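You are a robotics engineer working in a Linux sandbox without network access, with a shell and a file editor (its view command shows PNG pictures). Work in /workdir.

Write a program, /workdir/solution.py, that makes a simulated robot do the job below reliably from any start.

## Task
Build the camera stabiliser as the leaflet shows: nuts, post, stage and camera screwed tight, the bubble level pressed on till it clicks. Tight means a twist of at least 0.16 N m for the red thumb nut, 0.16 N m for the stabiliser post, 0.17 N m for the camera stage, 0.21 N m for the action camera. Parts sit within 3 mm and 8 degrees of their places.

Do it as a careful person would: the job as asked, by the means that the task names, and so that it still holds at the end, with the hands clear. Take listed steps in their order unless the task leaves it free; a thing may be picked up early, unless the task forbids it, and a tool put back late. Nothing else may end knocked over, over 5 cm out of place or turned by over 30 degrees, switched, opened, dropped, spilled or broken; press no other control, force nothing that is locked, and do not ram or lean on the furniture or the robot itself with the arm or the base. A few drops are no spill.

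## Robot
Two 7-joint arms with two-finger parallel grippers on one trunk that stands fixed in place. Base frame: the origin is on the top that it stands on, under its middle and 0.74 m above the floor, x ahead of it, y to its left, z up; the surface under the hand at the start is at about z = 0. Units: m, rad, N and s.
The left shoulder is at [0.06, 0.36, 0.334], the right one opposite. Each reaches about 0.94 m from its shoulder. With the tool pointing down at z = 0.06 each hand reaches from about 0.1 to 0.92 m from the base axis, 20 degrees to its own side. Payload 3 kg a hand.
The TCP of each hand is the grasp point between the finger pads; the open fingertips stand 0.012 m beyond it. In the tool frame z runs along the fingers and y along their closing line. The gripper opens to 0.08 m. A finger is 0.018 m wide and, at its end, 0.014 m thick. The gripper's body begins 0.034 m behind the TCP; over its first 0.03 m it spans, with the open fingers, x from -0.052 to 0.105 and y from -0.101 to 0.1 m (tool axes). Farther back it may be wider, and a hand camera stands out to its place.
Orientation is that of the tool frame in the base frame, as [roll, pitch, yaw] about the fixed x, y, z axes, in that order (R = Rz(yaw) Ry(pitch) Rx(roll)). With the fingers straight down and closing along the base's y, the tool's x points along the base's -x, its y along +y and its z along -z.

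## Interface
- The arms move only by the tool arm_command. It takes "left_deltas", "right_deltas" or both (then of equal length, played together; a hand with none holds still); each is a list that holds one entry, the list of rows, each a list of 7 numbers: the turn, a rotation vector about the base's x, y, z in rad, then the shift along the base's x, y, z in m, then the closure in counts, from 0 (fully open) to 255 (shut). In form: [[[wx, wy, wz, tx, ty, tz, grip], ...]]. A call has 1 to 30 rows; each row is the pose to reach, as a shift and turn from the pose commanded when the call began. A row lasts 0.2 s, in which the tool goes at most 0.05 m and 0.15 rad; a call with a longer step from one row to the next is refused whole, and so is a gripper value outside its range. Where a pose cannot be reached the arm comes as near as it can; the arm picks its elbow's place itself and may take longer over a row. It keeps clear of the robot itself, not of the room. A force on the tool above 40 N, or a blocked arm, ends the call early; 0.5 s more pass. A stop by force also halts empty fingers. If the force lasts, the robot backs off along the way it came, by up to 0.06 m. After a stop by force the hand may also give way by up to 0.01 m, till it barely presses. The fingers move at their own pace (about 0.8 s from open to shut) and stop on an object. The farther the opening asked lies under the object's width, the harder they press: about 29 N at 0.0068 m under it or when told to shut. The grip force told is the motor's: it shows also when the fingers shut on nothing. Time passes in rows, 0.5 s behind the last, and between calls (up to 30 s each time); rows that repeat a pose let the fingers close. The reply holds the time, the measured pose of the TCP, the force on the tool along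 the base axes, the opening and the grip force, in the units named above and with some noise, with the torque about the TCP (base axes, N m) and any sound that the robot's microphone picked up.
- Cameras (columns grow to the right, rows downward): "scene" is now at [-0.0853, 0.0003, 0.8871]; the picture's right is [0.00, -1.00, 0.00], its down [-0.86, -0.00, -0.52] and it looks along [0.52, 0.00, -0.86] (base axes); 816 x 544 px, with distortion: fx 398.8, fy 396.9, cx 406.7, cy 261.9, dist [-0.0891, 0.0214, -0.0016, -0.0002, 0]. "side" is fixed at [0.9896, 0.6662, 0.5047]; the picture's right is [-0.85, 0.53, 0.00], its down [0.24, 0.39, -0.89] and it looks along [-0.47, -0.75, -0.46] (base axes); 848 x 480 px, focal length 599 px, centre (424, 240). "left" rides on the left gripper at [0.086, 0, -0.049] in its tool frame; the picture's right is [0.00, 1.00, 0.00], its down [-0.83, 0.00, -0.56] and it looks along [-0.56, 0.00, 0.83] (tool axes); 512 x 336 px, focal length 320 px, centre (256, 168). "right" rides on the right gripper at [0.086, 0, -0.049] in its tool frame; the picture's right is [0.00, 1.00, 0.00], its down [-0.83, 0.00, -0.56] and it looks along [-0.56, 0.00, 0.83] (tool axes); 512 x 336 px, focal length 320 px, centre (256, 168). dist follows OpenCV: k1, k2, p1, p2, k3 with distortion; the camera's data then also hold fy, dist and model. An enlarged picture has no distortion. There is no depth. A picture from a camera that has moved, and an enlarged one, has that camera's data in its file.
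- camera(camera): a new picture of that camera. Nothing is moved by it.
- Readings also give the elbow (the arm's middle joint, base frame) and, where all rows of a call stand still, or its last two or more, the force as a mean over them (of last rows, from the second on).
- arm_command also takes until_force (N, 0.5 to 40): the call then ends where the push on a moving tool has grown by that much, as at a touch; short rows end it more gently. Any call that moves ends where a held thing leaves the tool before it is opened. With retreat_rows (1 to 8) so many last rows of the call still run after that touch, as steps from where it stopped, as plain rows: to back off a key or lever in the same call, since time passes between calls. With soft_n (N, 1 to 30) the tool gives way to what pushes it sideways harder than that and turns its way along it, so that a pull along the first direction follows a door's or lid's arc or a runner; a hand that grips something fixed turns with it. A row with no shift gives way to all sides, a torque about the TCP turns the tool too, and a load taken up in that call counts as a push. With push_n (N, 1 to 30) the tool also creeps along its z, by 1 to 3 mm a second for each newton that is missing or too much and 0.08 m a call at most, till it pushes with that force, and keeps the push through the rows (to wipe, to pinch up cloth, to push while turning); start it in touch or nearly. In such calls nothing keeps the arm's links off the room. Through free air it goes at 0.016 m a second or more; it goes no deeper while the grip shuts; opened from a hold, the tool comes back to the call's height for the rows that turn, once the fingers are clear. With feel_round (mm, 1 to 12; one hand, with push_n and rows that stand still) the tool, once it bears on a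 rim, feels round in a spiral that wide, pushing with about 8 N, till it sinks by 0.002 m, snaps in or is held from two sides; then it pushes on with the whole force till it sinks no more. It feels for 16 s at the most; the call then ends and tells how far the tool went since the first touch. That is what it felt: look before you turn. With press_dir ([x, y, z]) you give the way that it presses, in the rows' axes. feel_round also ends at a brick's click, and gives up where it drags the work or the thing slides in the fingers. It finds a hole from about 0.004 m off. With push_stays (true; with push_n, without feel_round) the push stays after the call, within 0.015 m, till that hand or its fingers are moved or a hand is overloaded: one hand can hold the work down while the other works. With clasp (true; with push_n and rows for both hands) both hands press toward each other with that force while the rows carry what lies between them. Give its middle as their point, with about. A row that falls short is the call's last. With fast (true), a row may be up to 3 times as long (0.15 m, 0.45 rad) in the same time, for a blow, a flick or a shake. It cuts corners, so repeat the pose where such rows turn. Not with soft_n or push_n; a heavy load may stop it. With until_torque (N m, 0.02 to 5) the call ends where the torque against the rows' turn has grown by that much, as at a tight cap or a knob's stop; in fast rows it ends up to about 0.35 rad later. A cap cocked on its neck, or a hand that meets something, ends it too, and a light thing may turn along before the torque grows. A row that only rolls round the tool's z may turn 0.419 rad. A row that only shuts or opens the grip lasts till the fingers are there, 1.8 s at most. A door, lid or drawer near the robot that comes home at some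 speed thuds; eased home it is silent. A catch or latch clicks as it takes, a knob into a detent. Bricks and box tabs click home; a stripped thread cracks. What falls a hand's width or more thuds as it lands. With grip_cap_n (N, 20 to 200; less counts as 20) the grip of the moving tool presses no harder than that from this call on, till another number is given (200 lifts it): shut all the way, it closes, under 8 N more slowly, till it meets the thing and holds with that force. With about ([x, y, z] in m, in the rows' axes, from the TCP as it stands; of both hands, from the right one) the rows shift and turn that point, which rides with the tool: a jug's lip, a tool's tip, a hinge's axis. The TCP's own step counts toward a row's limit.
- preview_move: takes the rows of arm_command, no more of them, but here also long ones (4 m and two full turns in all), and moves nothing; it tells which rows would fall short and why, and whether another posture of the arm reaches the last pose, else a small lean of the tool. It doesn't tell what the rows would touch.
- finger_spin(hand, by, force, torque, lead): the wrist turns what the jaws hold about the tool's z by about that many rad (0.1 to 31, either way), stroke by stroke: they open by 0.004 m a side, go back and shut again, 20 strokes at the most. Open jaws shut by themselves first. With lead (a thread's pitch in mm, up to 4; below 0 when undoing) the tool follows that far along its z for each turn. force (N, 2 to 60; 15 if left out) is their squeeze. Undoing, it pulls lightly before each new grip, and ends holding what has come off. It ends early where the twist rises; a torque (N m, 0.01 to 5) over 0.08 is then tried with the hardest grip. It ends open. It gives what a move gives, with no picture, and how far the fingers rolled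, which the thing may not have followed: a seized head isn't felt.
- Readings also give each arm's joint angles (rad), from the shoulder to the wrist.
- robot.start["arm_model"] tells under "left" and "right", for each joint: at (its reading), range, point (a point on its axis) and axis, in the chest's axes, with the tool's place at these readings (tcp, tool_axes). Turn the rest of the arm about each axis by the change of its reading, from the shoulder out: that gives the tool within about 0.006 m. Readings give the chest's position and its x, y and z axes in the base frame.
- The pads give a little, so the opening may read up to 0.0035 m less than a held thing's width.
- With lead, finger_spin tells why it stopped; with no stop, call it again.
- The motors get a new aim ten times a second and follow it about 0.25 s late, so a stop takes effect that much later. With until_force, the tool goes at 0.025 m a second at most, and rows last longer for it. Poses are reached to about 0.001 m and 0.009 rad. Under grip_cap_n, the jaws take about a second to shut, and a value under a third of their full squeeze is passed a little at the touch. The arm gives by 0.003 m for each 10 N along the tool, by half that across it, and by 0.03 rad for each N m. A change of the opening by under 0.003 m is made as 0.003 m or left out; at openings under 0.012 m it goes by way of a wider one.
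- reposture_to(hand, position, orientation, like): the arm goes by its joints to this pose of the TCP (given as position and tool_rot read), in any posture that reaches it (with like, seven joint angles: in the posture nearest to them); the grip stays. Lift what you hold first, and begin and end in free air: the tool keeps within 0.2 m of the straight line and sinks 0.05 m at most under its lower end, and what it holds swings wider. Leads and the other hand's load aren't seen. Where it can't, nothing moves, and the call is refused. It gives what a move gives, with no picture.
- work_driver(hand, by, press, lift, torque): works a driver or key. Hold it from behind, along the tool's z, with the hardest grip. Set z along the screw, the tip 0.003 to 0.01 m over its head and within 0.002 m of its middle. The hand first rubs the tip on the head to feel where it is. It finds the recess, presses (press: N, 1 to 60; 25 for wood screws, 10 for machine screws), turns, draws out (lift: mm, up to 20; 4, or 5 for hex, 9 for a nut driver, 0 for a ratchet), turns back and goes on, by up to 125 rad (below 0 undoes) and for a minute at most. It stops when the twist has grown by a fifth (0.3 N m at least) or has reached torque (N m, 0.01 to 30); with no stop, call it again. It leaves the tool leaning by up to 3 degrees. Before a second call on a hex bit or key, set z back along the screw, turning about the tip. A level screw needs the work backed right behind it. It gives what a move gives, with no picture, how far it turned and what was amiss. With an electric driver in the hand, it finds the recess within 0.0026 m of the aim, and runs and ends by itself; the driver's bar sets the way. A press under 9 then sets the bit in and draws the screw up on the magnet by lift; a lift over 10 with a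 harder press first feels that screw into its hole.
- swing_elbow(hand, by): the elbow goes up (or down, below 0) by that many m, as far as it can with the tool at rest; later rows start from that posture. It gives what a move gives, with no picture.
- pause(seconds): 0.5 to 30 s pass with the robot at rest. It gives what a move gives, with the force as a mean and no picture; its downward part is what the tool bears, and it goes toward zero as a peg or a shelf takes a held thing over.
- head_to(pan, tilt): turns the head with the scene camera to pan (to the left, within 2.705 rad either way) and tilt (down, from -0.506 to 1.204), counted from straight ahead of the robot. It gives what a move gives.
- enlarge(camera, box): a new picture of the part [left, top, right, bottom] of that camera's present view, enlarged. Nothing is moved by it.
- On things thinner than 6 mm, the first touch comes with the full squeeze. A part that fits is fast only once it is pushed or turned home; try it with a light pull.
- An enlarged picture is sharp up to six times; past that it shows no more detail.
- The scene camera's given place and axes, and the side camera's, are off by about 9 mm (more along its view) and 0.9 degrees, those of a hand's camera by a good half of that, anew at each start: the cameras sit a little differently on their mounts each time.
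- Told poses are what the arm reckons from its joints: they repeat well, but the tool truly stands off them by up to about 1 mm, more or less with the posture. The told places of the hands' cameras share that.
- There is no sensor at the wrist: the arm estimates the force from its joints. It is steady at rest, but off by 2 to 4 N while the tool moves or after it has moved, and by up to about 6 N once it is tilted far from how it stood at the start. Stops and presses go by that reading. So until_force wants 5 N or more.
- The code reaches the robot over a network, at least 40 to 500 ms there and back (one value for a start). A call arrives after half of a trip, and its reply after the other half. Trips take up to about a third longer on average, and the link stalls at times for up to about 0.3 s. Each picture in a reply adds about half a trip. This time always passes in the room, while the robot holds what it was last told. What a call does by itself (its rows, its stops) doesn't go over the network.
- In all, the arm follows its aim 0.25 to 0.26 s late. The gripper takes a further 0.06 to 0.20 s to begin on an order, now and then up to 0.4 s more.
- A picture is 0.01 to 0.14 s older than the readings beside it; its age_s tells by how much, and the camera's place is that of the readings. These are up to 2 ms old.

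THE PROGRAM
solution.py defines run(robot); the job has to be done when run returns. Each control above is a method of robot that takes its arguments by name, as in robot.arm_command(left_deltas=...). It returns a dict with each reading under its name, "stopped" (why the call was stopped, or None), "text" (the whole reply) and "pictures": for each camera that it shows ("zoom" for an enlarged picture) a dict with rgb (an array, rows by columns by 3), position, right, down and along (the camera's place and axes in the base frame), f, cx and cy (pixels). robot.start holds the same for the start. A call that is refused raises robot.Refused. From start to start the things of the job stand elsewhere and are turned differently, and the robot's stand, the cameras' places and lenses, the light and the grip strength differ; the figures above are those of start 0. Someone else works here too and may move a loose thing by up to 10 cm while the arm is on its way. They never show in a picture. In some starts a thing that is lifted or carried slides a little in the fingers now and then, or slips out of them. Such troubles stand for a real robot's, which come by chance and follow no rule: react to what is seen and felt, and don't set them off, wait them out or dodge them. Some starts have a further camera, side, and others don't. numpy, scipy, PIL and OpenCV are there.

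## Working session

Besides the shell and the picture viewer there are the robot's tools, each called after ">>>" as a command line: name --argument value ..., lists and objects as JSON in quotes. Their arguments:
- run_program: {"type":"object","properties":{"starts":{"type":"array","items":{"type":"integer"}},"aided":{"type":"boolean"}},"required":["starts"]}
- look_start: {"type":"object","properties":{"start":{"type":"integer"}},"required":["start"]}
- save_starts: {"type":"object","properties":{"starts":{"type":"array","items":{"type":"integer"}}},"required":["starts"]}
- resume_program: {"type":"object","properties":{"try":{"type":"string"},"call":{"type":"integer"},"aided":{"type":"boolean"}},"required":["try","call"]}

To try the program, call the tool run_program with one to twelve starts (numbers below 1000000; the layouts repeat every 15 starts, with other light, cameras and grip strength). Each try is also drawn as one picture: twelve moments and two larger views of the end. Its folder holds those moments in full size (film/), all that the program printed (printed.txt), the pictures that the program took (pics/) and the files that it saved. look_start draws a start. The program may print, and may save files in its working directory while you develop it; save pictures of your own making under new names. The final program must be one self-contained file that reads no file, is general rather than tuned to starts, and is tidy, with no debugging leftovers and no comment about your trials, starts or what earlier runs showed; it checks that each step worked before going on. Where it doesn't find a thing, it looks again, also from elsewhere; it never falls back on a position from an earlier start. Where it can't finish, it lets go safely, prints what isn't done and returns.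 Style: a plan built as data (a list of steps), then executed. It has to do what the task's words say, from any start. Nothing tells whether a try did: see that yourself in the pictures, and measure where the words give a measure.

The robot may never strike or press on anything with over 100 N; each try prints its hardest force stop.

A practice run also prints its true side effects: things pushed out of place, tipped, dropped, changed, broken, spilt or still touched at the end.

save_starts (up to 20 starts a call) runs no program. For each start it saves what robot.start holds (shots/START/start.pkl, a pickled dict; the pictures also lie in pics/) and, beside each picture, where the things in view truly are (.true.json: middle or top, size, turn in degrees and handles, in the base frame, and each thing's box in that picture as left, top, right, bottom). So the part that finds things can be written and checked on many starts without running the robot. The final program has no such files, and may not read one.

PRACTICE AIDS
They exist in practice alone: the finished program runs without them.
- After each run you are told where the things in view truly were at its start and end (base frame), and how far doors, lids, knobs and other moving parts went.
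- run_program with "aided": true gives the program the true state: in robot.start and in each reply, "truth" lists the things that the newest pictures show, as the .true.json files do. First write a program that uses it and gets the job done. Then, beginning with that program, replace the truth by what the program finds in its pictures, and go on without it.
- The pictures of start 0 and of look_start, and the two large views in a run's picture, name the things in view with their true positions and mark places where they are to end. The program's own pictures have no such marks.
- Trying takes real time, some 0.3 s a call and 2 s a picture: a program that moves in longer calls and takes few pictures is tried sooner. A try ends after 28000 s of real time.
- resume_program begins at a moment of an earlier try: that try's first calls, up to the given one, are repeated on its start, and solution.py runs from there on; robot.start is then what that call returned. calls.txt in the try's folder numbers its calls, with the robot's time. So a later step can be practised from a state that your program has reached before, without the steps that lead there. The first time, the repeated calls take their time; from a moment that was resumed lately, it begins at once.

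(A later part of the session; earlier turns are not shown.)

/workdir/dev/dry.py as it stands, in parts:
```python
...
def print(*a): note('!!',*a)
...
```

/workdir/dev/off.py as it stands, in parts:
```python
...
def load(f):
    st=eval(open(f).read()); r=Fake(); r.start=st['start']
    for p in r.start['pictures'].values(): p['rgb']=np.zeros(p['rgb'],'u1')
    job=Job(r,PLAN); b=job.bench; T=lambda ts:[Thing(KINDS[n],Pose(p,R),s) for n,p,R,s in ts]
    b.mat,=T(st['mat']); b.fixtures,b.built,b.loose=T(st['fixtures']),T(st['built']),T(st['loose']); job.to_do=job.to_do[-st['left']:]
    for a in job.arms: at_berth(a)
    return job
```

```bash
cd /workdir && sed -n 400,760p src/f_job.py
```

```text
        """Takes a part so that it can be mounted; it is restaged first where it lies badly."""
        thing = self.choose(step.kind)
        for _ in range(4):
            for arm in self.eyes.nearest_arms(thing.centre + Y * step.side * 0.15):
                try:
                    self.eyes.examine(self.eyes.take(arm), thing)
                except OutOfReach:
                    continue
                for grasp in sorted(grasps(self.bench, thing, True), key=lambda g: self.effort(arm, g))[:24]:
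                    course, lifted = self.way_to_grasp(arm, thing, grasp)
                    with self.bench.without(thing):
                        possible = lifted and self.way_to_seat(lifted, step)
                    if possible:
                        self.grip(arm, thing, grasp, course)
                        self.lift(arm, thing)
                        return arm
                if self.restage(arm, thing):
                    thing = self.bench.loose[-1]
                    break
            else:
                break
        self.eyes.forget(thing)
        raise Failed(f"found no way to take the {step.kind.name}")

    # ---- mounting

    def lowest(self, tool, tip):
        """A tool pose, raised so far that the palm stays over a pin's tip."""
        return raised(tool, tip[2] - PALM + 3 * MM) if norm((tool.p - tip)[:2]) < 0.02 else tool

    def way_to_seat(self, course, step):
        """The course, carried on till its load hangs over its pin."""
        seat, (carrier, tip) = self.seat(step), self.pin(step)
        tip = carrier.pose(tip)
        tools = [seat @ upright((0, 0, 0), yaw * DEG) @ course.load.pose.inverse()
                 for yaw in sorted(range(-180, 180, 15), key=abs)]
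        if step.kind.round:
            tools.sort(key=lambda t: abs(lean_and_roll(course.pose, t)[1]) + abs(wrapped(t.yaw - np.pi)))
        elif tools[0].axis[2] > -0.9:
            tools.sort(key=lambda t: -t.axis @ (Y * -np.sign(course.arm.shoulder[1]) + 0.3 * X))
        for tool in tools:
            low = self.lowest(tool.shifted(Z * MM), tip)
            opened = course.but(gap=min(FULL_GAP, course.gap + 0.012 * (course.arm.load is not None)))
            away = line(low, low.shifted(-low.axis * BACK_OFF), 0.01)
            if opened.is_clear([low, *away], CLOSE, self.bench.built):
                over = course.travel(tool.shifted(Z * (tip[2] - seat.p[2] + HOVER)))
                if over.straight(low, close_to=self.bench.built).straight(away[-1], close_to=self.bench.built):
                    return over
        return course.but(q=None)

    def free_roll(self, arm, sense):
        """How far the hand can roll where it is."""
        course = Course(arm)
        room = course.roll_room(sense)
        for angle in np.arange(0.2, room + 0.2, 0.2):
            if not course.is_clear([arm.pose.turned(Z * sense * angle).shifted(Z * 3 * MM)], CLOSE, self.bench.built):
                return angle - 0.2
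        return room

    def line_up(self, arm, step):
        """Brings the held part over its pin by sight. Returns the pin's tip and the tool's pose at home."""
        for _ in range(3):
            carrier, tip = self.pin(step)
            part = arm.load.moved(arm.pose)
            view = arm.snap(np.vstack([part.hull, around(carrier.pose(tip), 0.04)]))
            part = self.measure_load(arm, view)
            if arm.pose.axis[2] < -0.7:
                self.eyes.follow_work(view, [part])
                others, carrier = [part, *self.bench.apart_from(carrier, self.bench.mat)], copy(carrier)
                lean = 0.3 * (carrier.kind is POST)
                fit([carrier], [view], (2, 1.5, 1, 1), (1.5, 1.5, 0.1, lean, lean, 2), others, about=carrier.pose(tip))
            else:
                part = self.eyes.relate(part, arm.pose.p)
                arm.load = part.moved(arm.pose.inverse())
            tip = carrier.pose(tip)
            level = part.pose.turned(swing(part.pose.axis, Z))
            over = Pose(np.r_[tip[:2], tip[2] + HOVER], level.R) @ arm.load.pose.inverse()
            if norm((part.pose.p - tip)[:2]) < 1.5 * MM and part.pose.tilt < 2 * DEG:
                break
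            arm.go(over, 0.02)
        return tip, over.shifted(Z * (self.seat(step).p[2] - tip[2] - HOVER))

    def thread_on(self, arm, step):
        """Lowers the held part onto its pin, as far as it goes without force."""
        for attempt in range(4):
            tip, home = self.line_up(arm, step)
            length = tip[2] - self.seat(step).p[2]
            arm.settle(home.shifted(Z * (length + 3 * MM)), arm.load.pose.p)
            goal = self.lowest(home, tip)

            def is_on():
                return home.p[2] + length - arm.pose.p[2] > step.entry * MM

            if arm.go(goal, 0.005, until_force=TOUCH) and not is_on() and attempt:
                arm.follow([arm.aim] * 3, push_n=TOUCH, feel_round=3 + attempt, press_dir=[0, 0, -1])
                arm.go(Pose(np.r_[arm.aim.p[:2], goal.p[2]], arm.aim.R), 0.005, until_force=TOUCH)
            if is_on():
                return home.shifted((arm.pose.p - home.p) * (1, 1, 0))
            arm.go(raised(arm.aim, home.p[2] + length + HOVER), 0.01)
        raise Failed(f"the {step.kind.name} does not go onto its pin")

    def sight(self, arm, step, part):
        """Measures a part on its pin, from a second side if need be. Tells whether it is there."""
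        kind, view = step.kind, None
        reach = kind.radius if kind.round else 1.5 * kind.radius
        for _ in range(2):
            points = around(part.pose(Z * kind.height / 2), reach + 0.04)
            view = self.eyes.look(arm, points, 0.14 + 1.5 * reach, part, view)
            seen = self.find_on_pin(view, step, part)
            if seen.score > PLAUSIBLE:
                part.pose, part.score = seen.pose, seen.score
                return True
        return False

    def find_on_pin(self, view, step, part):
        bench, kind = self.bench, step.kind
        with bench.without(part):
            self.eyes.follow_work(view, [part])
            seat, (carrier, tip) = self.seat(step), self.pin(step)
            others, guesses = bench.apart_from(bench.mat), []
        hanging = Pose().turned(X * kind.droop * DEG, kind.solids[0].pose.p)
        for height, yaw in product(np.arange(0, carrier.pose(tip)[2] - seat.p[2], 3 * MM),
                                   range(0, 360, 360 if kind.round else 10)):
            pose = seat @ upright(Z * height, yaw * DEG) @ hanging
            guesses.append(Thing(kind, pose))
            slide(view, guesses[-1], others, 1.5 * MM)
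            guesses[-1].pose = pose
        guesses = sorted(guesses, key=lambda g: -g.score)[:4]
        for guess in guesses:
            fit([guess], [view], (4, 3, 2, 1.5, 1), (0.2, 0.2, 3, 0, 0, 0 if kind.round else 8), others, about=seat.p)
            guess.score = likeness([guess], [view], others)
        best = max(guesses, key=lambda g: g.score)
        return Thing(kind, best.pose @ hanging.inverse(), best.score)

    def take_hold(self, arm, part):
        """Grips a part that sits on its pin, from above."""
        options = [grasp for grasp in grasps(self.bench, part, True) if grasp.pose.axis[2] < -0.99]
        for grasp in sorted(options, key=lambda g: self.effort(arm, g) + 0.1 * abs(wrapped(g.pose.yaw - np.pi))):
            course, lifted = self.way_to_grasp(arm, part, grasp)
            if lifted:
                return self.grip(arm, part, grasp, course)
        raise Failed(f"found no way to grip the {part.kind.name} on its pin")

    def drive(self, arm, step, drive_home, home, again):
        """Drives the held part home and lets go of it. Tells whether that felt right."""
        if not self.pending:
            self.pending = arm.load.moved(arm.pose)
            self.bench.built.append(self.pending)
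        try:
            with self.bench.without(self.pending):
                return drive_home(arm, step, home, again)
        finally:
            self.let_go(arm)

    def mount(self, step, drive_home, tolerance):
        if self.pending:
            arm, felt_home = self.eyes.take(self.eyes.nearest_arms(self.pending.centre + Y * step.side)[0]), False
        else:
            arm = self.fetch(step)
            arm.run(self.way_to_seat(Course(arm), step))
            if step.turns and step.kind.round:
                arm.roll(self.free_roll(arm, 1))
            felt_home = self.drive(arm, step, drive_home, self.thread_on(arm, step), False)
        for _ in range(3):
            if not self.sight(arm, step, self.pending):
                self.bench.built.remove(self.pending)
                self.pending = None
                raise Failed(f"the {step.kind.name} is not on its pin")
            height = self.pending.pose.p[2] - self.seat(step).p[2]
            if felt_home and height < tolerance:
                self.pending.pose = upright(self.seat(step).p, self.pending.pose.yaw)
                self.pending = None
                return
            self.take_hold(arm, self.pending)
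            felt_home = self.drive(arm, step, drive_home, arm.aim.shifted(-Z * height), True)
        raise Failed(f"the {step.kind.name} does not go home")

    def push_down(self, arm, step, home, again):
        if again:
            arm.go(home, 0.003, until_force=2 * TOUCH)
        return True

    def push_to_click(self, arm, step, home, again):
        arm.go(Pose(np.r_[arm.aim.p[:2], home.p[2] - 0.012], arm.aim.R), 0.001, until_force=PRESS)
        clicked = "click" in arm.text
        arm.go(raised(arm.aim, arm.pose.p[2]))
        return clicked or again

    def turn_tight(self, arm, step, home, again):
        """Screws the held part down in strokes, slowly near the end, till it stops the wrist twice running."""
        width, axis, part = arm.gap, arm.pose(arm.load.pose.p), self.pending
        slow = 0.12 if width < 0.03 else 0.06
        turned, quick_till = 0.0, 0 if again else (step.turns - 1.5) * 2 * np.pi
        if again:
            arm.go(home, 0.003, until_force=TOUCH)
        for _ in range(int(2 * step.turns) + 8):
            stroke, before = self.free_roll(arm, -1), arm.pose
            sink = min(stroke * THREAD_PITCH / (2 * np.pi), max(0.0, arm.aim.p[2] - home.p[2]))
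            rate = ROW_ROLL if turned + stroke < quick_till else slow
            stopped = stroke > 0.3 and arm.roll(-stroke, rate, sink, axis, until_torque=step.twist)
            tight = stopped and self.free_roll(arm, -1) > 0.4 and arm.roll(-0.4, slow, until_torque=step.twist)
            stroke = (0.2 + lean_and_roll(before, arm.pose)[1]) % (2 * np.pi) - 0.2
            part.pose, turned = part.pose.turned(-Z * stroke), turned + stroke
            if tight or turned > (step.turns + 2.5) * 2 * np.pi:
                return bool(tight)
            arm.load = None
            arm.set_gap(width + 0.012 if step.kind.round else FULL_GAP)
            arm.relax()
            arm.go(Pose(np.r_[axis[:2], max(arm.aim.p[2], home.p[2])], turn(swing(arm.aim.axis, -Z)) @ arm.aim.R))
            back = self.free_roll(arm, 1)
            arm.roll(back if step.kind.round else np.pi * (back >= np.pi))
            arm.set_gap(0)
            if abs(arm.gap - width) > 3 * MM:
                raise Failed(f"the {step.kind.name} has come off its thread")
            axis = arm.aim.p
        return False

    # ---- the steps

    def look_round(self, step):
        self.bench.clear()
        self.eyes.first_survey()

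    def tune_cameras(self, step):
        for arm in self.arms[::-1]:
            if not arm.calibrated:
                self.eyes.calibrate(self.eyes.take(arm))

    def slide_on(self, step):
        self.mount(step, self.push_down, 2.2 * MM)

    def screw_on(self, step):
        self.mount(step, self.turn_tight, 1.5 * MM)

    def press_on(self, step):
        self.mount(step, self.push_to_click, 1.2 * MM)

    def stays_in_reach(self, thing):
        with self.foreseen(thing):
            roomy = [grasp for grasp in grasps(self.bench, thing, False) if grasp.margin == WIDE]
            return any(self.way_to_grasp(arm, thing, grasp)[1] for arm in self.arms for grasp in roomy[:12])

    def make_room(self, step):
        """Moves those parts away that no hand could reach beside the growing stabiliser."""
        self.finish(step)
        near = [t for t in self.bench.loose if t.kind is not POST and norm(t.centre - self.bench.foot.centre) < 0.22]
        for thing in [t for t in near if not self.stays_in_reach(t)]:
            arm = self.eyes.take(self.eyes.nearest_arms(thing.centre + Y * 0.15)[0])
            self.eyes.examine(arm, thing)
            self.restage(arm, thing)

    def point_handle(self, step):
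        """Swings the handle round on the post till it points as the leaflet shows."""
        bench, seated = self.bench, next(s for s in PLAN if s.kind is HANDLE)
        for _ in range(3):
            handle = next(t for t in bench.built if t.kind is HANDLE)
            off = wrapped(bench.foot.pose.yaw - handle.pose.yaw)
            if abs(off) < 3 * DEG:
                return
            arm = self.eyes.take(self.eyes.nearest_arms(handle.centre + Y * 0.15)[0])
            self.take_hold(arm, handle)
            with bench.without(handle):
                angle = np.sign(off) * min(abs(off), self.free_roll(arm, np.sign(off)))
            arm.roll(angle, ROW_TURN, until_torque=seated.twist)
            handle.pose = handle.pose.turned(Z * angle)
            self.let_go(arm)
            if not self.sight(arm, seated, handle):
                raise Failed("the handle is not to be seen on the post")
            handle.pose = upright(self.seat(seated).p, handle.pose.yaw)
        raise Failed("the handle does not stay as it is turned")

    def finish(self, step):
        for arm in self.arms:
            arm.park()

    # ---- carrying out the plan

    def free_hands(self):
        """After a failure: puts down what is held, and backs off."""
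        for arm in self.arms:
            arm.aim = arm.pose
            with suppress(Failed, self.robot.Refused):
                if arm.load:
                    arm.go(raised(arm.pose, max(t.top for t in self.bench.built) + arm.load.kind.height + 0.04), 0.01)
                    self.lay_down(arm)
                    continue
            with suppress(Failed, self.robot.Refused):
                if arm.load:
                    arm.go(Pose(arm.pose.p * (1, 1, 0), arm.pose.R), 0.01, until_force=TOUCH)
            with suppress(self.robot.Refused):
                if norm(arm.pose.p - arm.berth.p) > 0.01:
                    self.let_go(arm)

    def carry_out(self):
        while self.to_do:
            step = self.to_do[0]
            for attempt in range(6):
                try:
                    if attempt and self.bench.built:
                        self.eyes.survey()
                    step.action(self, step)
                    break
                except (Failed, self.robot.Refused) as trouble:
                    print(f"{step.name}: {trouble}")
                    self.free_hands()
            else:
                with suppress(Failed, self.robot.Refused):
                    self.finish(step)
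                return
            self.to_do.pop(0)


@dataclass(eq=False)
class Step:
    name: str
    action: object
    kind: Kind = None
    seat: tuple = None        # the part's place in the foot's frame, in mm
    turns: float = 0          # about how long its thread is
    twist: float = 0.3        # N m at which turning ends
    entry: float = 3.5        # mm that it slips over its pin at the least, if it is in line
    side: int = 1             # the hand that is preferred: 1 is the left one


STUDS = (STUD_SPACING, -STUD_SPACING)
PLAN = [
    Step("look round", Job.look_round),
    Step("tune the hand cameras", Job.tune_cameras),
    *[Step("put on a large counterweight", Job.slide_on, LARGE, (x, 0, z), entry=6, side=-1)
      for z in (12, 22) for x in STUDS],
    *[Step("put on a small counterweight", Job.slide_on, SMALL, (x, 0, 32), entry=6, side=-1) for x in STUDS],
    *[Step("screw on a thumb nut", Job.screw_on, NUT, (x, 0, 41), turns=6, side=-1) for x in STUDS],
    Step("make room round the foot", Job.make_room),
    Step("screw on the post", Job.screw_on, POST, (0, 0, 12), turns=5, twist=0.22),
    Step("put on the bearing ring", Job.slide_on, RING, (0, 0, 128), entry=16),
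    Step("put on the handle", Job.slide_on, HANDLE, (0, 0, 136), entry=16),
    Step("point the handle ahead", Job.point_handle),
    Step("put on the collar", Job.slide_on, COLLAR, (0, 0, 156), entry=16),
    Step("screw on the stage", Job.screw_on, STAGE, (0, 0, 167.5), turns=3),
    Step("screw on the camera", Job.screw_on, CAMERA, (0, 0, 189.5), turns=3.25, entry=1.2),
    Step("press on the bubble level", Job.press_on, LEVEL, (0, 0, 233.5), entry=1.2),
    Step("take the hands away", Job.finish),
]


def run(robot):
    job = Job(robot, PLAN)
    job.carry_out()
    print("Not done: " + ", ".join(step.name for step in job.to_do) if job.to_do else "The stabiliser is built.")
```

```bash
cd /workdir && cat dev/wrap.py dev/build.py dev/dry.py dev/load.py dev/off.py; ls runs; nproc; free -g
```

```text
# ======== DEV HARNESS
import pickle,time as _time,base64,traceback,functools,types
np.set_printoptions(precision=1,suppress=True,linewidth=250); cv2.setNumThreads(1)
_log=open(OPT.get('log','log.txt'),'w'); _S=types.SimpleNamespace(n=0,t=0,depth=0,truth=[],views=[],job=None,t0=_time.time(),pic=0)
def L(*a): print('%5d %6.1f'%(_S.n,_S.t),' '*_S.depth,*a,file=_log,flush=True)
def PS(p): return '%s yaw %.1f tilt %.1f'%(p.p*1000,p.yaw/DEG,p.tilt/DEG)
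def TS(t):
    s='%s %s s%.2f'%(t.kind.name,PS(t.pose),t.score)
    c=[u for u in _S.truth if u['name']==t.kind.name and 'tilt' in u]
    if c:
        u=min(c,key=lambda u:norm(t.centre-u['centre'])); s+=' | err %s true yaw %s tilt %s'%((t.centre-u['centre'])*1000,u['yaw'],u['tilt'])
    return s
class Proxy:
    def __init__(s,r,start): s._r=r; s.start=start; s.Refused=r.Refused
    def __getattr__(s,name):
        def call(**kw):
            _S.n+=1
            if _time.time()-_S.t0>OPT.get('wall',3600) or _S.n>OPT.get('calls',1800): L('LIMIT'); print('LIMIT'); raise SystemError
            try: r=getattr(s._r,name)(**kw)
            except s._r.Refused as e: _S.n-=OPT.get('refused_uncounted',0); L('REFUSED',name,e); raise
            _S.t=r.get('time',_S.t)
            if r.get('truth') and r.get('pictures'): _S.truth=r['truth']
            side=kw.get('hand') or ('left' if 'left_deltas' in kw else 'right' if 'right_deltas' in kw else None)
            if side:
                rows=np.array(kw.get(side+'_deltas',[[[0]*7]])[0]); R=Rotation.from_euler('xyz',r[side+'_tool_rot']).as_matrix()
                extra=[l for l in r['text'].split('\n') if l and not l.startswith(('left_','right_','chest','head pan','time','left joints','right joints'))]
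                L('.',side[0],name[:4]*(name!='arm_command'),'n%d'%len(rows),'g%d'%rows[-1][6],*['%s=%s'%(k[-6:],v) for k,v in kw.items() if k.startswith(('until','push','feel'))],'p',np.array(r[side+'_position'])*1000,'yaw %.1f tilt %.1f'%(Pose(R=R@DOWN).yaw/DEG,angle_between(R[:,2],-Z)/DEG),'F',r[side+'_wrist_force'],'T',r[side+'_ft_torque'],'gap %.1f gf %.0f el %.2f'%(r[side+'_finger_gap']*1000,r[side+'_grip_force'],r[side+'_elbow'][2]),'q',np.array(r[side+'_joint angles']) if len(rows)>8 else '',' | '.join(extra).replace('the commanded pose is now the measured one','').replace('the force on the tool changed by as much as','F').replace('the torque grew by the amount asked','T').replace(' (%s hand)'%side,'')[:300])
            return r
        return call
def _draw(view,things):
    im=view.rgb[...,::-1].clip(0,255).astype('u1').copy()
    for t in things:
        P,T=t.outline(view.eye,max(5*view.scale(t.centre),1*MM)); P=P[view.in_sight(P,[o for o in things if o is not t])]
        for u in view.project(P): cv2.circle(im,(int(round(u[0])),int(round(u[1]))),0,(255,0,255),-1)
    return im
def _save(tag,extra=()):
    if not OPT.get('pics',1): _S.views=[]; return
    b=_S.job.bench; things=[t for t in [*b.things,*extra] if t]
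    for v in _S.views[-3:]:
        _S.pic+=1; ex=[a.load.moved(v.tool) for a in _S.job.arms if a.load and hasattr(v,'tool') and tag in('line_up','measure_load')]
        try: cv2.imwrite('v%04d_%d_%s.jpg'%(_S.n,_S.pic,tag),_draw(v,things+ex),[1,80])
        except Exception as e: L('draw failed',e)
    _S.views=[]
def _wrap(cls,name,after=None,save=False):
    f=getattr(cls,name)
    @functools.wraps(f)
    def g(self,*a,**k):
        c0=_time.process_time(); L('>',name,*[x.kind.name if isinstance(x,Thing) else x.side if isinstance(x,Arm) else x.name if isinstance(x,Kind) else '' for x in a]); _S.depth+=1
        try:
            r=f(self,*a,**k)
            if after: after(self,r,*a)
            if save: _save(name)
            return r
        except Failed as e:
            L('FAILED',e); _save('failed_'+name); raise
        finally:
            _S.depth-=1
            if _time.process_time()-c0>8: L('cpu',name,'%.0f'%(_time.process_time()-c0))
    setattr(cls,name,g)
def _all(self,r,*a):
    for t in self.bench.things: L(TS(t))
_snap=Camera.snap
def snap(self,*a): v=_snap(self,*a); _S.views.append(v); return v
Camera.snap=snap
_lk=likeness
def likeness(things,views,others=(),**k):
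    s=_lk(things,views,others,**k)
    import sys
    fn=sys._getframe(1).f_code.co_name
    if fn in('grip','measure_load'): L('likeness',fn,'%.2f'%s,TS(things[0]))
    if fn=='seek_work': L('work %.2f'%s,PS(things[0].pose))
    return s
_wrap(Job,'lift',lambda s,r,a,t:L('illusion',(a.illusion(a.load.centre)-a.load.centre)*1000,turn_vector(a.illusion.R)/DEG,'known',PS(a.load.pose)),True)
_wrap(Eyes,'first_survey',_all,True); _wrap(Eyes,'survey',_all,True); _wrap(Eyes,'search',_all,True)
_wrap(Eyes,'calibrate',lambda s,r,a:(L('mount',a.camera.mount.p*1000,turn_vector(a.camera.mount.R)/DEG,a.camera.mat_colour),_all(s,r)),True)
_wrap(Eyes,'examine',lambda s,r,a,t:L(TS(t)),True)
_wrap(Job,'grip',lambda s,r,a,t,g,c:L('grasp',PS(g.pose),'gap %.0f margin %.0f cost %.2f'%(g.gap*1000,g.margin*1000,g.cost),'load',PS(a.load.pose)),True)
_wrap(Job,'line_up',lambda s,r,a,st:L('tip',r[0]*1000,'home',PS(r[1]),'load',PS(a.load.pose),'foot',PS(s.bench.foot.pose)),True)
_wrap(Job,'sight',lambda s,r,a,st,p:L('height %.1f'%((p.pose.p[2]-s.seat(st).p[2])*1000),r,TS(p),'foot',TS(s.bench.foot)),True)
for _n in ('restage','lay_down','fetch','thread_on','free_hands','take_hold'): _wrap(Job,_n,None,_n=='restage')
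for _n in ('turn_tight','push_to_click'): _wrap(Job,_n,lambda s,r,*a:L('felt',r))
_KINDS={k.name:k for k in (*PARTS,FOOT,PEG,PIN,MAT,LEAFLET)}
def _dump(job):
    b=job.bench; T=lambda ts:[(t.kind.name,t.pose.p.tolist(),t.pose.R.tolist(),float(t.score)) for t in ts]; P=lambda p:(p.p.tolist(),p.R.tolist())
    st={k:v for k,v in job.robot.start.items() if k not in('pictures','truth','text')}; st['text']=''
    st['pictures']={c:{k:(v.shape if k=='rgb' else np.array(v).tolist()) for k,v in p.items()} for c,p in job.robot.start['pictures'].items()}
    return dict(start=st,mat=T([b.mat]),fixtures=T(b.fixtures),built=T(b.built),loose=T(b.loose),left=len(job.to_do),n=_S.n,head=P(job.eyes.head_pose),
        cams=[(P(c.mount),c.mat_colour.tolist()) for c in [a.camera for a in job.arms]+[job.eyes.head]],cal=[a.calibrated for a in job.arms],closure=[a.closure for a in job.arms])
def _step(f):
    def g(job,step):
        k=len(PLAN)-len(job.to_do)
        if k>=OPT.get('stop',99): raise SystemError
        L('=== STEP',k,step.name,'wall %.0f'%(_time.time()-_S.t0))
        if k and OPT.get('pics',1) and not getattr(step,'dumped',0): open('state%02d.txt'%k,'w').write(repr(_dump(job))); step.dumped=1
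        return f(job,step)
    return g
_ACT={s:s.action for s in PLAN}
def run(robot):
    st=OPT.get('state')
    if st:
        for p in st['start']['pictures'].values(): p['rgb']=np.zeros(p['rgb'],'u1')
    job=_S.job=Job(Proxy(robot,st['start'] if st else robot.start),PLAN)
    if st:
        b=job.bench; T=lambda ts:[Thing(_KINDS[n],Pose(p,R),s) for n,p,R,s in ts]
        b.mat,=T(st['mat']); b.fixtures,b.built,b.loose=T(st['fixtures']),T(st['built']),T(st['loose']); job.to_do=job.to_do[-st['left']:]; _S.n=st['n']; job.eyes.head_pose=Pose(*st['head'])
        for c,(m,col) in zip([a.camera for a in job.arms]+[job.eyes.head],st['cams']): c.mount,c.mat_colour=Pose(*m),np.array(col)
        for a,c,cl in zip(job.arms,st['cal'],st['closure']): a.calibrated=c; a.closure=cl; a.read(robot.start); a.aim=a.pose
    for s in PLAN: s.action=_step(_ACT[s]); s.dumped=0
    try:
        if 'extra' in globals(): extra(job)
        else: job.carry_out()
    except SystemError: pass
    except Exception: L(traceback.format_exc()); print(traceback.format_exc()[-500:])
    L('END left',len(job.to_do)); print('left',len(job.to_do),'t',_S.t,'wall %.0f'%(_time.time()-_S.t0))
import glob,sys
src=''.join(open(f).read().rstrip('\n')+'\n\n\n' for f in sorted(glob.glob('/workdir/src/[a-z]_*.py'))).rstrip('\n')+'\n'
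if sys.argv[1:]!=['final']:
    o=dict(a.split('=') for a in sys.argv[1:]); opt={k:(eval(open(v).read()) if k=='state' else int(v)) for k,v in o.items() if k!='extra'}
    src+='\nOPT=%r\n'%opt+open('/workdir/dev/wrap.py').read()+(open(o['extra']).read() if 'extra' in o else '')
    if 'state' in opt: print('resume at call',opt['state']['n'])
compile(src,'solution.py','exec'); open('/workdir/solution.py','w').write(src); print(src.count('\n'),'lines')
exec(open('/workdir/dev/off.py').read())
import traceback
def fit(*a,**k): return Pose()
def likeness(*a,**k): return .5
def slide(view,t,*a): t.score=1-abs(t.pose.p[2])*.1-abs(wrapped(t.pose.yaw-(J.pending or t).pose.yaw))*.01
class V:
    def in_sight(s,p,o): return np.ones(len(p),bool)
def snap(s,p):
    v=V(); v.tool=s.pose; v.pose=s.pose@s.lens; v.eye=v.pose.p; return v
Arm.snap=snap
def examine(s,arm,t):
    f=s.look(arm,around(t.centre,.12),.17+1.5*t.kind.radius,t); s.look(arm,around(t.centre,.03),.13+1.5*t.kind.radius,t,f)
    if t.pose.tilt<4*DEG: t.pose=t.pose.turned(swing(t.pose.axis,Z),t.centre)
    t.pose=t.pose.shifted(-Z*s.bench.height_over_ground(t.kind,t.pose)*(t.pose.p[2]<.05))
Eyes.examine=examine; Eyes.calibrate=lambda s,a:None
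def survey(s):
    for a in s.arms: a.park()
Eyes.relate=lambda s,p,v:p; Eyes.survey=survey; Eyes.search=lambda s,k:None
OUT=[]
def note(*a): OUT.append(' '.join(map(str,a)))
_g=Job.grip
def grip(s,arm,t,g,c):
    s.robot.width=g.width-.001; s.robot.rolled=0; note(arm.side[0]+':%s@%d,%d/t%.0f lean%.0f m%.0f'%(t.kind.name.split()[-1][:4],*t.centre[:2]*1000,t.pose.tilt/DEG,angle_between(g.pose.axis,-Z)/DEG,g.margin*1000)) if VERB or t.pose.tilt>.9 or g.margin<.01 or t.kind is HANDLE else 0
    return _g(s,arm,t,g,c)
Job.grip=grip
_l=Job.lay_down
def lay_down(s,arm):
    _l(s,arm); t=s.bench.loose[-1]; note('-> %d,%d/t%.0f'%(*t.centre[:2]*1000,t.pose.tilt/DEG))
Job.lay_down=lay_down
_t=Job.thread_on
def thread_on(s,arm,st):
    if st.kind is HANDLE: note('[handle yaw %.0f tool %s]'%(wrapped(arm.load.moved(arm.pose).pose.yaw-s.bench.foot.pose.yaw)/DEG,arm.pose.axis.round(1)))
    return _t(s,arm,st)
Job.thread_on=thread_on
def reply(a,stopped=None):
    return {a.side+'_position':a.true.p,a.side+'_tool_rot':Rotation.from_matrix(a.true.R).as_euler('xyz'),a.side+'_joint angles':a.tq,a.side+'_finger_gap':a.tgap,a.side+'_wrist_force':[0]*3,a.side+'_ft_torque':[0]*3,'text':'click','stopped':stopped}
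def arm_command(s,**k):
    a=next(a for a in J.arms if a.side+'_deltas' in k); base=a.true; stopped=None
    for r in k[a.side+'_deltas'][0]:
        p=Pose(base.p+r[3:6],turn(r[:3])@base.R); roll=lean_and_roll(a.true,p)[1]
        if 'until_torque' in k:
            s.rolled+=roll
            if s.rolled>J.to_do[0].turns*2*np.pi>0: stopped='torque'; break
        a.tq=ik(a,a.tq,p); a.true=p; a.low=min(a.low,a.chain.forward(a.tq)[1][3][2])
        if ((a.tq<a.chain.range[:,0])|(a.tq>a.chain.range[:,1])).any() and not OUT[-1].startswith('LIMIT'): note('LIMIT',a.tq.round(1),p.p.round(2))
        a.tgap=s.width if r[6]==255 else .08*(1-r[6]/255)
    return reply(a,stopped)
def reposture_to(s,hand,**k):
    a=next(a for a in J.arms if a.side==hand); a.tq=ik(a,np.array(REST_POSTURE)*([1]*7 if hand=='right' else [-1,1,-1,1,-1,1,-1]),a.berth); a.true=a.berth; return reply(a)
Fake.arm_command=arm_command; Fake.reposture_to=reposture_to
VERB='-v' in sys.argv
print_=print
def print(*a): note('!!',*a)
def start(f):
    global J
    J=load(f); OUT.clear(); note(f.split('/')[1])
    for a in J.arms: a.tgap=.08; a.low=1; a.read(J.robot.reposture_to(hand=a.side))
    return J
if __name__=='__main__' and not globals().get('LIB'):
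  for f in [a for a in sys.argv[1:] if a[0]!='-']:
    start(f); t0=time.time()
    try: J.carry_out()
    except Exception: note(traceback.format_exc())
    print_(*OUT,'| left',len(J.to_do),'elbow %.2f %.2f'%tuple(a.low for a in J.arms),'cpu %.0f'%(time.time()-t0),flush=True)
import glob,os,pickle,sys,time
os.environ['OMP_NUM_THREADS']=os.environ['OPENBLAS_NUM_THREADS']='1'
exec(compile(''.join(open(f).read() for f in sorted(glob.glob('/workdir/src/[a-z]_*.py'))),'/workdir/tmp/all.py','exec'))
open('/workdir/tmp/all.py','w').write(''.join(open(f).read() for f in sorted(glob.glob('/workdir/src/[a-z]_*.py'))))
np.set_printoptions(precision=3,suppress=True,linewidth=200); cv2.setNumThreads(1)
def draw(view,things,scale=1,label=True,others=()):
    im=cv2.resize(view.rgb[...,::-1].clip(0,255).astype('u1'),None,fx=scale,fy=scale,interpolation=cv2.INTER_CUBIC)
    for t in things:
        P,T=t.outline(view.eye,max(2.5*view.scale(t.centre)/scale,.5*MM)); P=P[view.in_sight(P,[o for o in (*things,*others) if o is not t])]
        for u in (view.project(P)+.5)*scale-.5: cv2.circle(im,(int(round(u[0])),int(round(u[1]))),0,(255,0,255),-1)
        u=view.project(t.centre)*scale
        if label and abs(u).max()<1e4: cv2.putText(im,'%s %.2f'%(t.kind.name[:5],t.score),(int(u[0])+15,int(u[1])-12),0,.4,(255,255,0),1)
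    return im
def tile(ims,cols):
    ims=list(ims); h=max(i.shape[0] for i in ims); w=max(i.shape[1] for i in ims)
    ims=[np.pad(i,((0,h-i.shape[0]),(0,w-i.shape[1]),(0,0))) for i in ims]
    while len(ims)%cols: ims.append(np.zeros_like(ims[0]))
    return np.vstack([np.hstack(ims[i:i+cols]) for i in range(0,len(ims),cols)])
import json
def pics(run):
    out=[]
    for f in sorted(glob.glob(run+'/pics/*.json'),key=lambda f:int(os.path.basename(f).split('_')[0])):
        d=json.load(open(f))
        if 'position' in d: d['file']=f[:-5]+'.png'; out.append(d)
    return out
def view_of(d,mount=Pose(),col=MAT_COLOUR*255):
    return View({**d,'rgb':cv2.imread(d['file'])[...,::-1]},mount,np.array(col))
exec(open('/workdir/dev/load.py').read())
KINDS={k.name:k for k in (*PARTS,FOOT,PEG,PIN,MAT,LEAFLET)}
class Fake:
    class Refused(Exception): pass
def ik(arm,q,pose,n=30):
    q=np.array(q,float)
    for p in line(arm.chain.forward(q)[0],pose,.02,.05):
        for _ in range(3):
            tool,points,axes=arm.chain.forward(q); J=np.vstack([np.cross(axes,tool.p-points).T,axes.T])
            q=q+J.T@np.linalg.solve(J@J.T+1e-6*np.eye(6),np.r_[p.p-tool.p,turn_vector(p.R@tool.R.T)])
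    return q
def at_berth(a):
    a.q=ik(a,REST_POSTURE,a.berth); a.pose=a.aim=a.berth; a.gap=.08
def load(f):
    st=eval(open(f).read()); r=Fake(); r.start=st['start']
    for p in r.start['pictures'].values(): p['rgb']=np.zeros(p['rgb'],'u1')
    job=Job(r,PLAN); b=job.bench; T=lambda ts:[Thing(KINDS[n],Pose(p,R),s) for n,p,R,s in ts]
    b.mat,=T(st['mat']); b.fixtures,b.built,b.loose=T(st['fixtures']),T(st['built']),T(st['loose']); job.to_do=job.to_do[-st['left']:]
    for a in job.arms: at_berth(a)
    return job
002_start2
003_start0
004_start0
005_start0
006_start10
007_start10
008_start10
008_start12
009_start10
010_start10
011_start10
012_start10
013_start15
013_start16
013_start17
013_start18
013_start19
013_start20
013_start21
013_start22
013_start23
013_start24
013_start25
013_start26
014_start15
014_start16
015_start15
016_start15
016_start17
016_start25
017_start16
017_start18
017_start19
017_start20
018_start15
018_start17
018_start25
018_start28
019_start17
020_start15
020_start16
020_start17
020_start18
020_start19
020_start20
020_start21
020_start22
020_start23
020_start25
021_start20
022_start20
2
               total        used        free      shared  buff/cache   available
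Mem:               3           0           3           0           0           3
Swap:              0           0           0
```

```bash
cd /workdir && cat tmp/t3.py; ls runs/021_start20 | head -80; ls runs/021_start20/pics | tail -40; ls shots | head -40
```

```text
exec(open('/workdir/dev/off.py').read())
f='runs/021_start20/state17.txt'; st=eval(open(f).read()); J=load(f); b=J.bench
P=pics('runs/021_start20')[-8:]
print([os.path.basename(d['file']) for d in P])
ims=[]
vs=[view_of(d,Pose(*st['cams'][k][0]),st['cams'][k][1]) for d,k in zip(P[1:5],(1,1,0,0))]
cam=[t for t in b.loose if t.kind is CAMERA][0]; others=b.apart_from(cam)
for v in vs:
    c=b.candidates(v,CAMERA,v.project(cam.pose(CAMERA.solids[0].pose.p)),others)
    print([(round(t.score,2),t.pose.axis.round(1),t.pose.R[:,1].round(1)) for t in c]); ims.append(draw(v,c[:1],1.5))
cv2.imwrite('tmp/m.png',tile(ims,2))
calls.txt
film
film.png
log.txt
pics
printed.txt
solution.py
state14.txt
state15.txt
state16.txt
state17.txt
v0595_1_grip.jpg
v0600_2_sight.jpg
v0605_3_grip.jpg
v0610_4_sight.jpg
v0614_5_examine.jpg
v0614_6_examine.jpg
v0619_7_grip.jpg
v0622_8_lift.jpg
v0624_9_line_up.jpg
v0630_10_sight.jpg
v0634_11_examine.jpg
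v0634_12_examine.jpg
v0639_13_grip.jpg
v0642_14_lift.jpg
v0645_15_line_up.jpg
v0666_16_sight.jpg
v0671_17_grip.jpg
v0694_18_sight.jpg
v0699_19_examine.jpg
v0699_20_examine.jpg
v0705_21_failed_examine.jpg
v0705_22_failed_examine.jpg
v0711_23_survey.jpg
v0711_24_survey.jpg
671_zoom.json
671_zoom.png
673_zoom.json
673_zoom.png
678_zoom.json
678_zoom.png
682_zoom.json
682_zoom.png
688_zoom.json
688_zoom.png
690_zoom.json
690_zoom.png
692_zoom.json
692_zoom.png
694_zoom.json
694_zoom.png
698_zoom.json
698_zoom.png
703_zoom.json
703_zoom.png
725_zoom.json
725_zoom.png
727_zoom.json
727_zoom.png
754_zoom.json
754_zoom.png
756_zoom.json
756_zoom.png
759_zoom.json
759_zoom.png
763_zoom.json
763_zoom.png
766_zoom.json
766_zoom.png
771_zoom.json
771_zoom.png
772_zoom.json
772_zoom.png
774_zoom.json
774_zoom.png
0
1
10
11
12
13
14
2
3
4
5
6
7
8
9
```

```bash
cd /workdir && python - <<'E'
import json,glob
for s in range(15):
    fs=glob.glob(f'shots/{s}/pics/*scene.true.json')
    if not fs: print(s,'none'); continue
    t=json.load(open(fs[0]))
    t=t if isinstance(t,list) else t.get('things',t)
    for u in t:
        if 'action camera' in str(u.get('name')) : print(s,u)
E
```

```text
0 {'name': 'action camera', 'centre': [0.551, 0.274, 0.032], 'size': [0.06, 0.041, 0.051], 'yaw': 89.0, 'tilt': 90, 'foot_top_z': [0.005, 0.059], 'box': [291, 216, 315, 239]}
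1 {'name': 'action camera', 'centre': [0.347, 0.131, 0.032], 'size': [0.06, 0.041, 0.051], 'yaw': -121.0, 'tilt': 90, 'foot_top_z': [0.005, 0.059], 'box': [300, 292, 336, 322]}
2 {'name': 'action camera', 'centre': [0.56, 0.176, 0.032], 'size': [0.06, 0.041, 0.051], 'yaw': -178.0, 'tilt': 90, 'foot_top_z': [0.005, 0.059], 'box': [325, 186, 348, 212]}
3 {'name': 'action camera', 'centre': [0.511, 0.246, 0.032], 'size': [0.06, 0.041, 0.051], 'yaw': 102.0, 'tilt': 90, 'foot_top_z': [0.005, 0.059], 'box': [291, 224, 317, 246]}
4 {'name': 'action camera', 'centre': [0.532, 0.161, 0.032], 'size': [0.06, 0.041, 0.051], 'yaw': 36.0, 'tilt': 88, 'foot_top_z': [0.005, 0.059], 'box': [320, 214, 350, 247]}
5 {'name': 'action camera', 'centre': [0.336, 0.288, 0.029], 'size': [0.06, 0.041, 0.051], 'yaw': 6.0, 'tilt': 90, 'foot_top_z': [-0.006, 0.063], 'box': [246, 297, 275, 331]}
6 {'name': 'action camera', 'centre': [0.325, 0.174, 0.025], 'size': [0.06, 0.041, 0.051], 'yaw': 0.0, 'tilt': 90, 'foot_top_z': [-0.006, 0.057], 'box': [299, 298, 322, 324]}
7 {'name': 'action camera', 'centre': [0.559, 0.285, 0.032], 'size': [0.06, 0.041, 0.051], 'yaw': 139.0, 'tilt': 90, 'foot_top_z': [0.005, 0.059], 'box': [291, 196, 323, 226]}
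8 {'name': 'action camera', 'centre': [0.364, 0.015, 0.032], 'size': [0.06, 0.041, 0.051], 'yaw': -44.0, 'tilt': 89, 'foot_top_z': [0.005, 0.059], 'box': [326, 283, 353, 312]}
9 {'name': 'action camera', 'centre': [0.506, 0.253, 0.032], 'size': [0.06, 0.041, 0.051], 'yaw': -143.0, 'tilt': 88, 'foot_top_z': [0.005, 0.059], 'box': [339, 219, 364, 244]}
10 {'name': 'action camera', 'centre': [0.601, 0.302, 0.032], 'size': [0.06, 0.041, 0.051], 'yaw': -51.0, 'tilt': 90, 'foot_top_z': [0.005, 0.059], 'box': [301, 215, 327, 239]}
11 {'name': 'action camera', 'centre': [0.551, 0.261, 0.032], 'size': [0.06, 0.041, 0.051], 'yaw': 157.0, 'tilt': 90, 'foot_top_z': [0.005, 0.059], 'box': [259, 229, 286, 255]}
12 {'name': 'action camera', 'centre': [0.603, 0.151, 0.032], 'size': [0.06, 0.041, 0.051], 'yaw': -25.0, 'tilt': 90, 'foot_top_z': [0.005, 0.059], 'box': [297, 192, 320, 217]}
13 {'name': 'action camera', 'centre': [0.54, 0.153, 0.032], 'size': [0.06, 0.041, 0.051], 'yaw': -48.0, 'tilt': 90, 'foot_top_z': [0.005, 0.059], 'box': [312, 222, 342, 253]}
14 {'name': 'action camera', 'centre': [0.61, 0.086, 0.032], 'size': [0.06, 0.041, 0.051], 'yaw': 111.0, 'tilt': 90, 'foot_top_z': [0.005, 0.059], 'box': [307, 199, 337, 226]}
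```

```bash
cd /workdir && python tmp/t3.py && python - <<'E'
import cv2,numpy as np
ims=[cv2.imread('/workdir/runs/021_start20/pics/%d_zoom.png'%k) for k in (756,759,763,766)]
print([i.shape for i in ims])
ims=[cv2.resize(i,None,fx=1.5,fy=1.5) for i in ims]
cv2.imwrite('/workdir/tmp/m2.png',np.vstack([np.hstack(ims[:2]),np.hstack(ims[2:])]))
E
```

```text
['754_zoom.png', '756_zoom.png', '759_zoom.png', '763_zoom.png', '766_zoom.png', '771_zoom.png', '772_zoom.png', '774_zoom.png']
[(np.float64(0.32), array([ 0.1, -1. , -0. ]), array([ 0., -0.,  1.])), (np.float64(0.31), array([ 0.1, -1. , -0. ]), array([1. , 0.1, 0. ])), (np.float64(0.3), array([-0.1,  1. ,  0. ]), array([-0., -0.,  1.])), (np.float64(0.27), array([-1. , -0.1, -0.1]), array([ 0. , -1. ,  0.1]))]
[(np.float64(0.29), array([-0.2,  1. , -0.1]), array([-0.5, -0. ,  0.9])), (np.float64(0.15), array([ 0.4, -0.9, -0.1]), array([ 0.2,  0.2, -1. ])), (np.float64(0.13), array([ 0.7, -0.7,  0. ]), array([ 0.,  0., -1.])), (np.float64(0.12), array([-0.1, -0.1, -1. ]), array([ 0.6, -0.8, -0. ]))]
[(np.float64(0.39), array([-0.1,  1. , -0. ]), array([-1. , -0.1, -0.1])), (np.float64(0.38), array([ 0.1, -1. ,  0. ]), array([-1. , -0.1, -0.1])), (np.float64(0.36), array([ 0.1, -1. , -0. ]), array([ 0., -0.,  1.])), (np.float64(0.25), array([-0.1,  1. ,  0. ]), array([-0., -0.,  1.]))]
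[(np.float64(0.18), array([-0.4,  0.9, -0.2]), array([-0.1,  0.1,  1. ])), (np.float64(0.15), array([ 0.2, -1. , -0. ]), array([ 0.1,  0. , -1. ])), (np.float64(0.13), array([ 0.4, -0.9,  0. ]), array([ 0.1,  0. , -1. ])), (np.float64(0.1), array([-0.1, -0. , -1. ]), array([ 0.5, -0.8, -0. ]))]
[(336, 512, 3), (336, 512, 3), (336, 512, 3), (336, 512, 3)]
```

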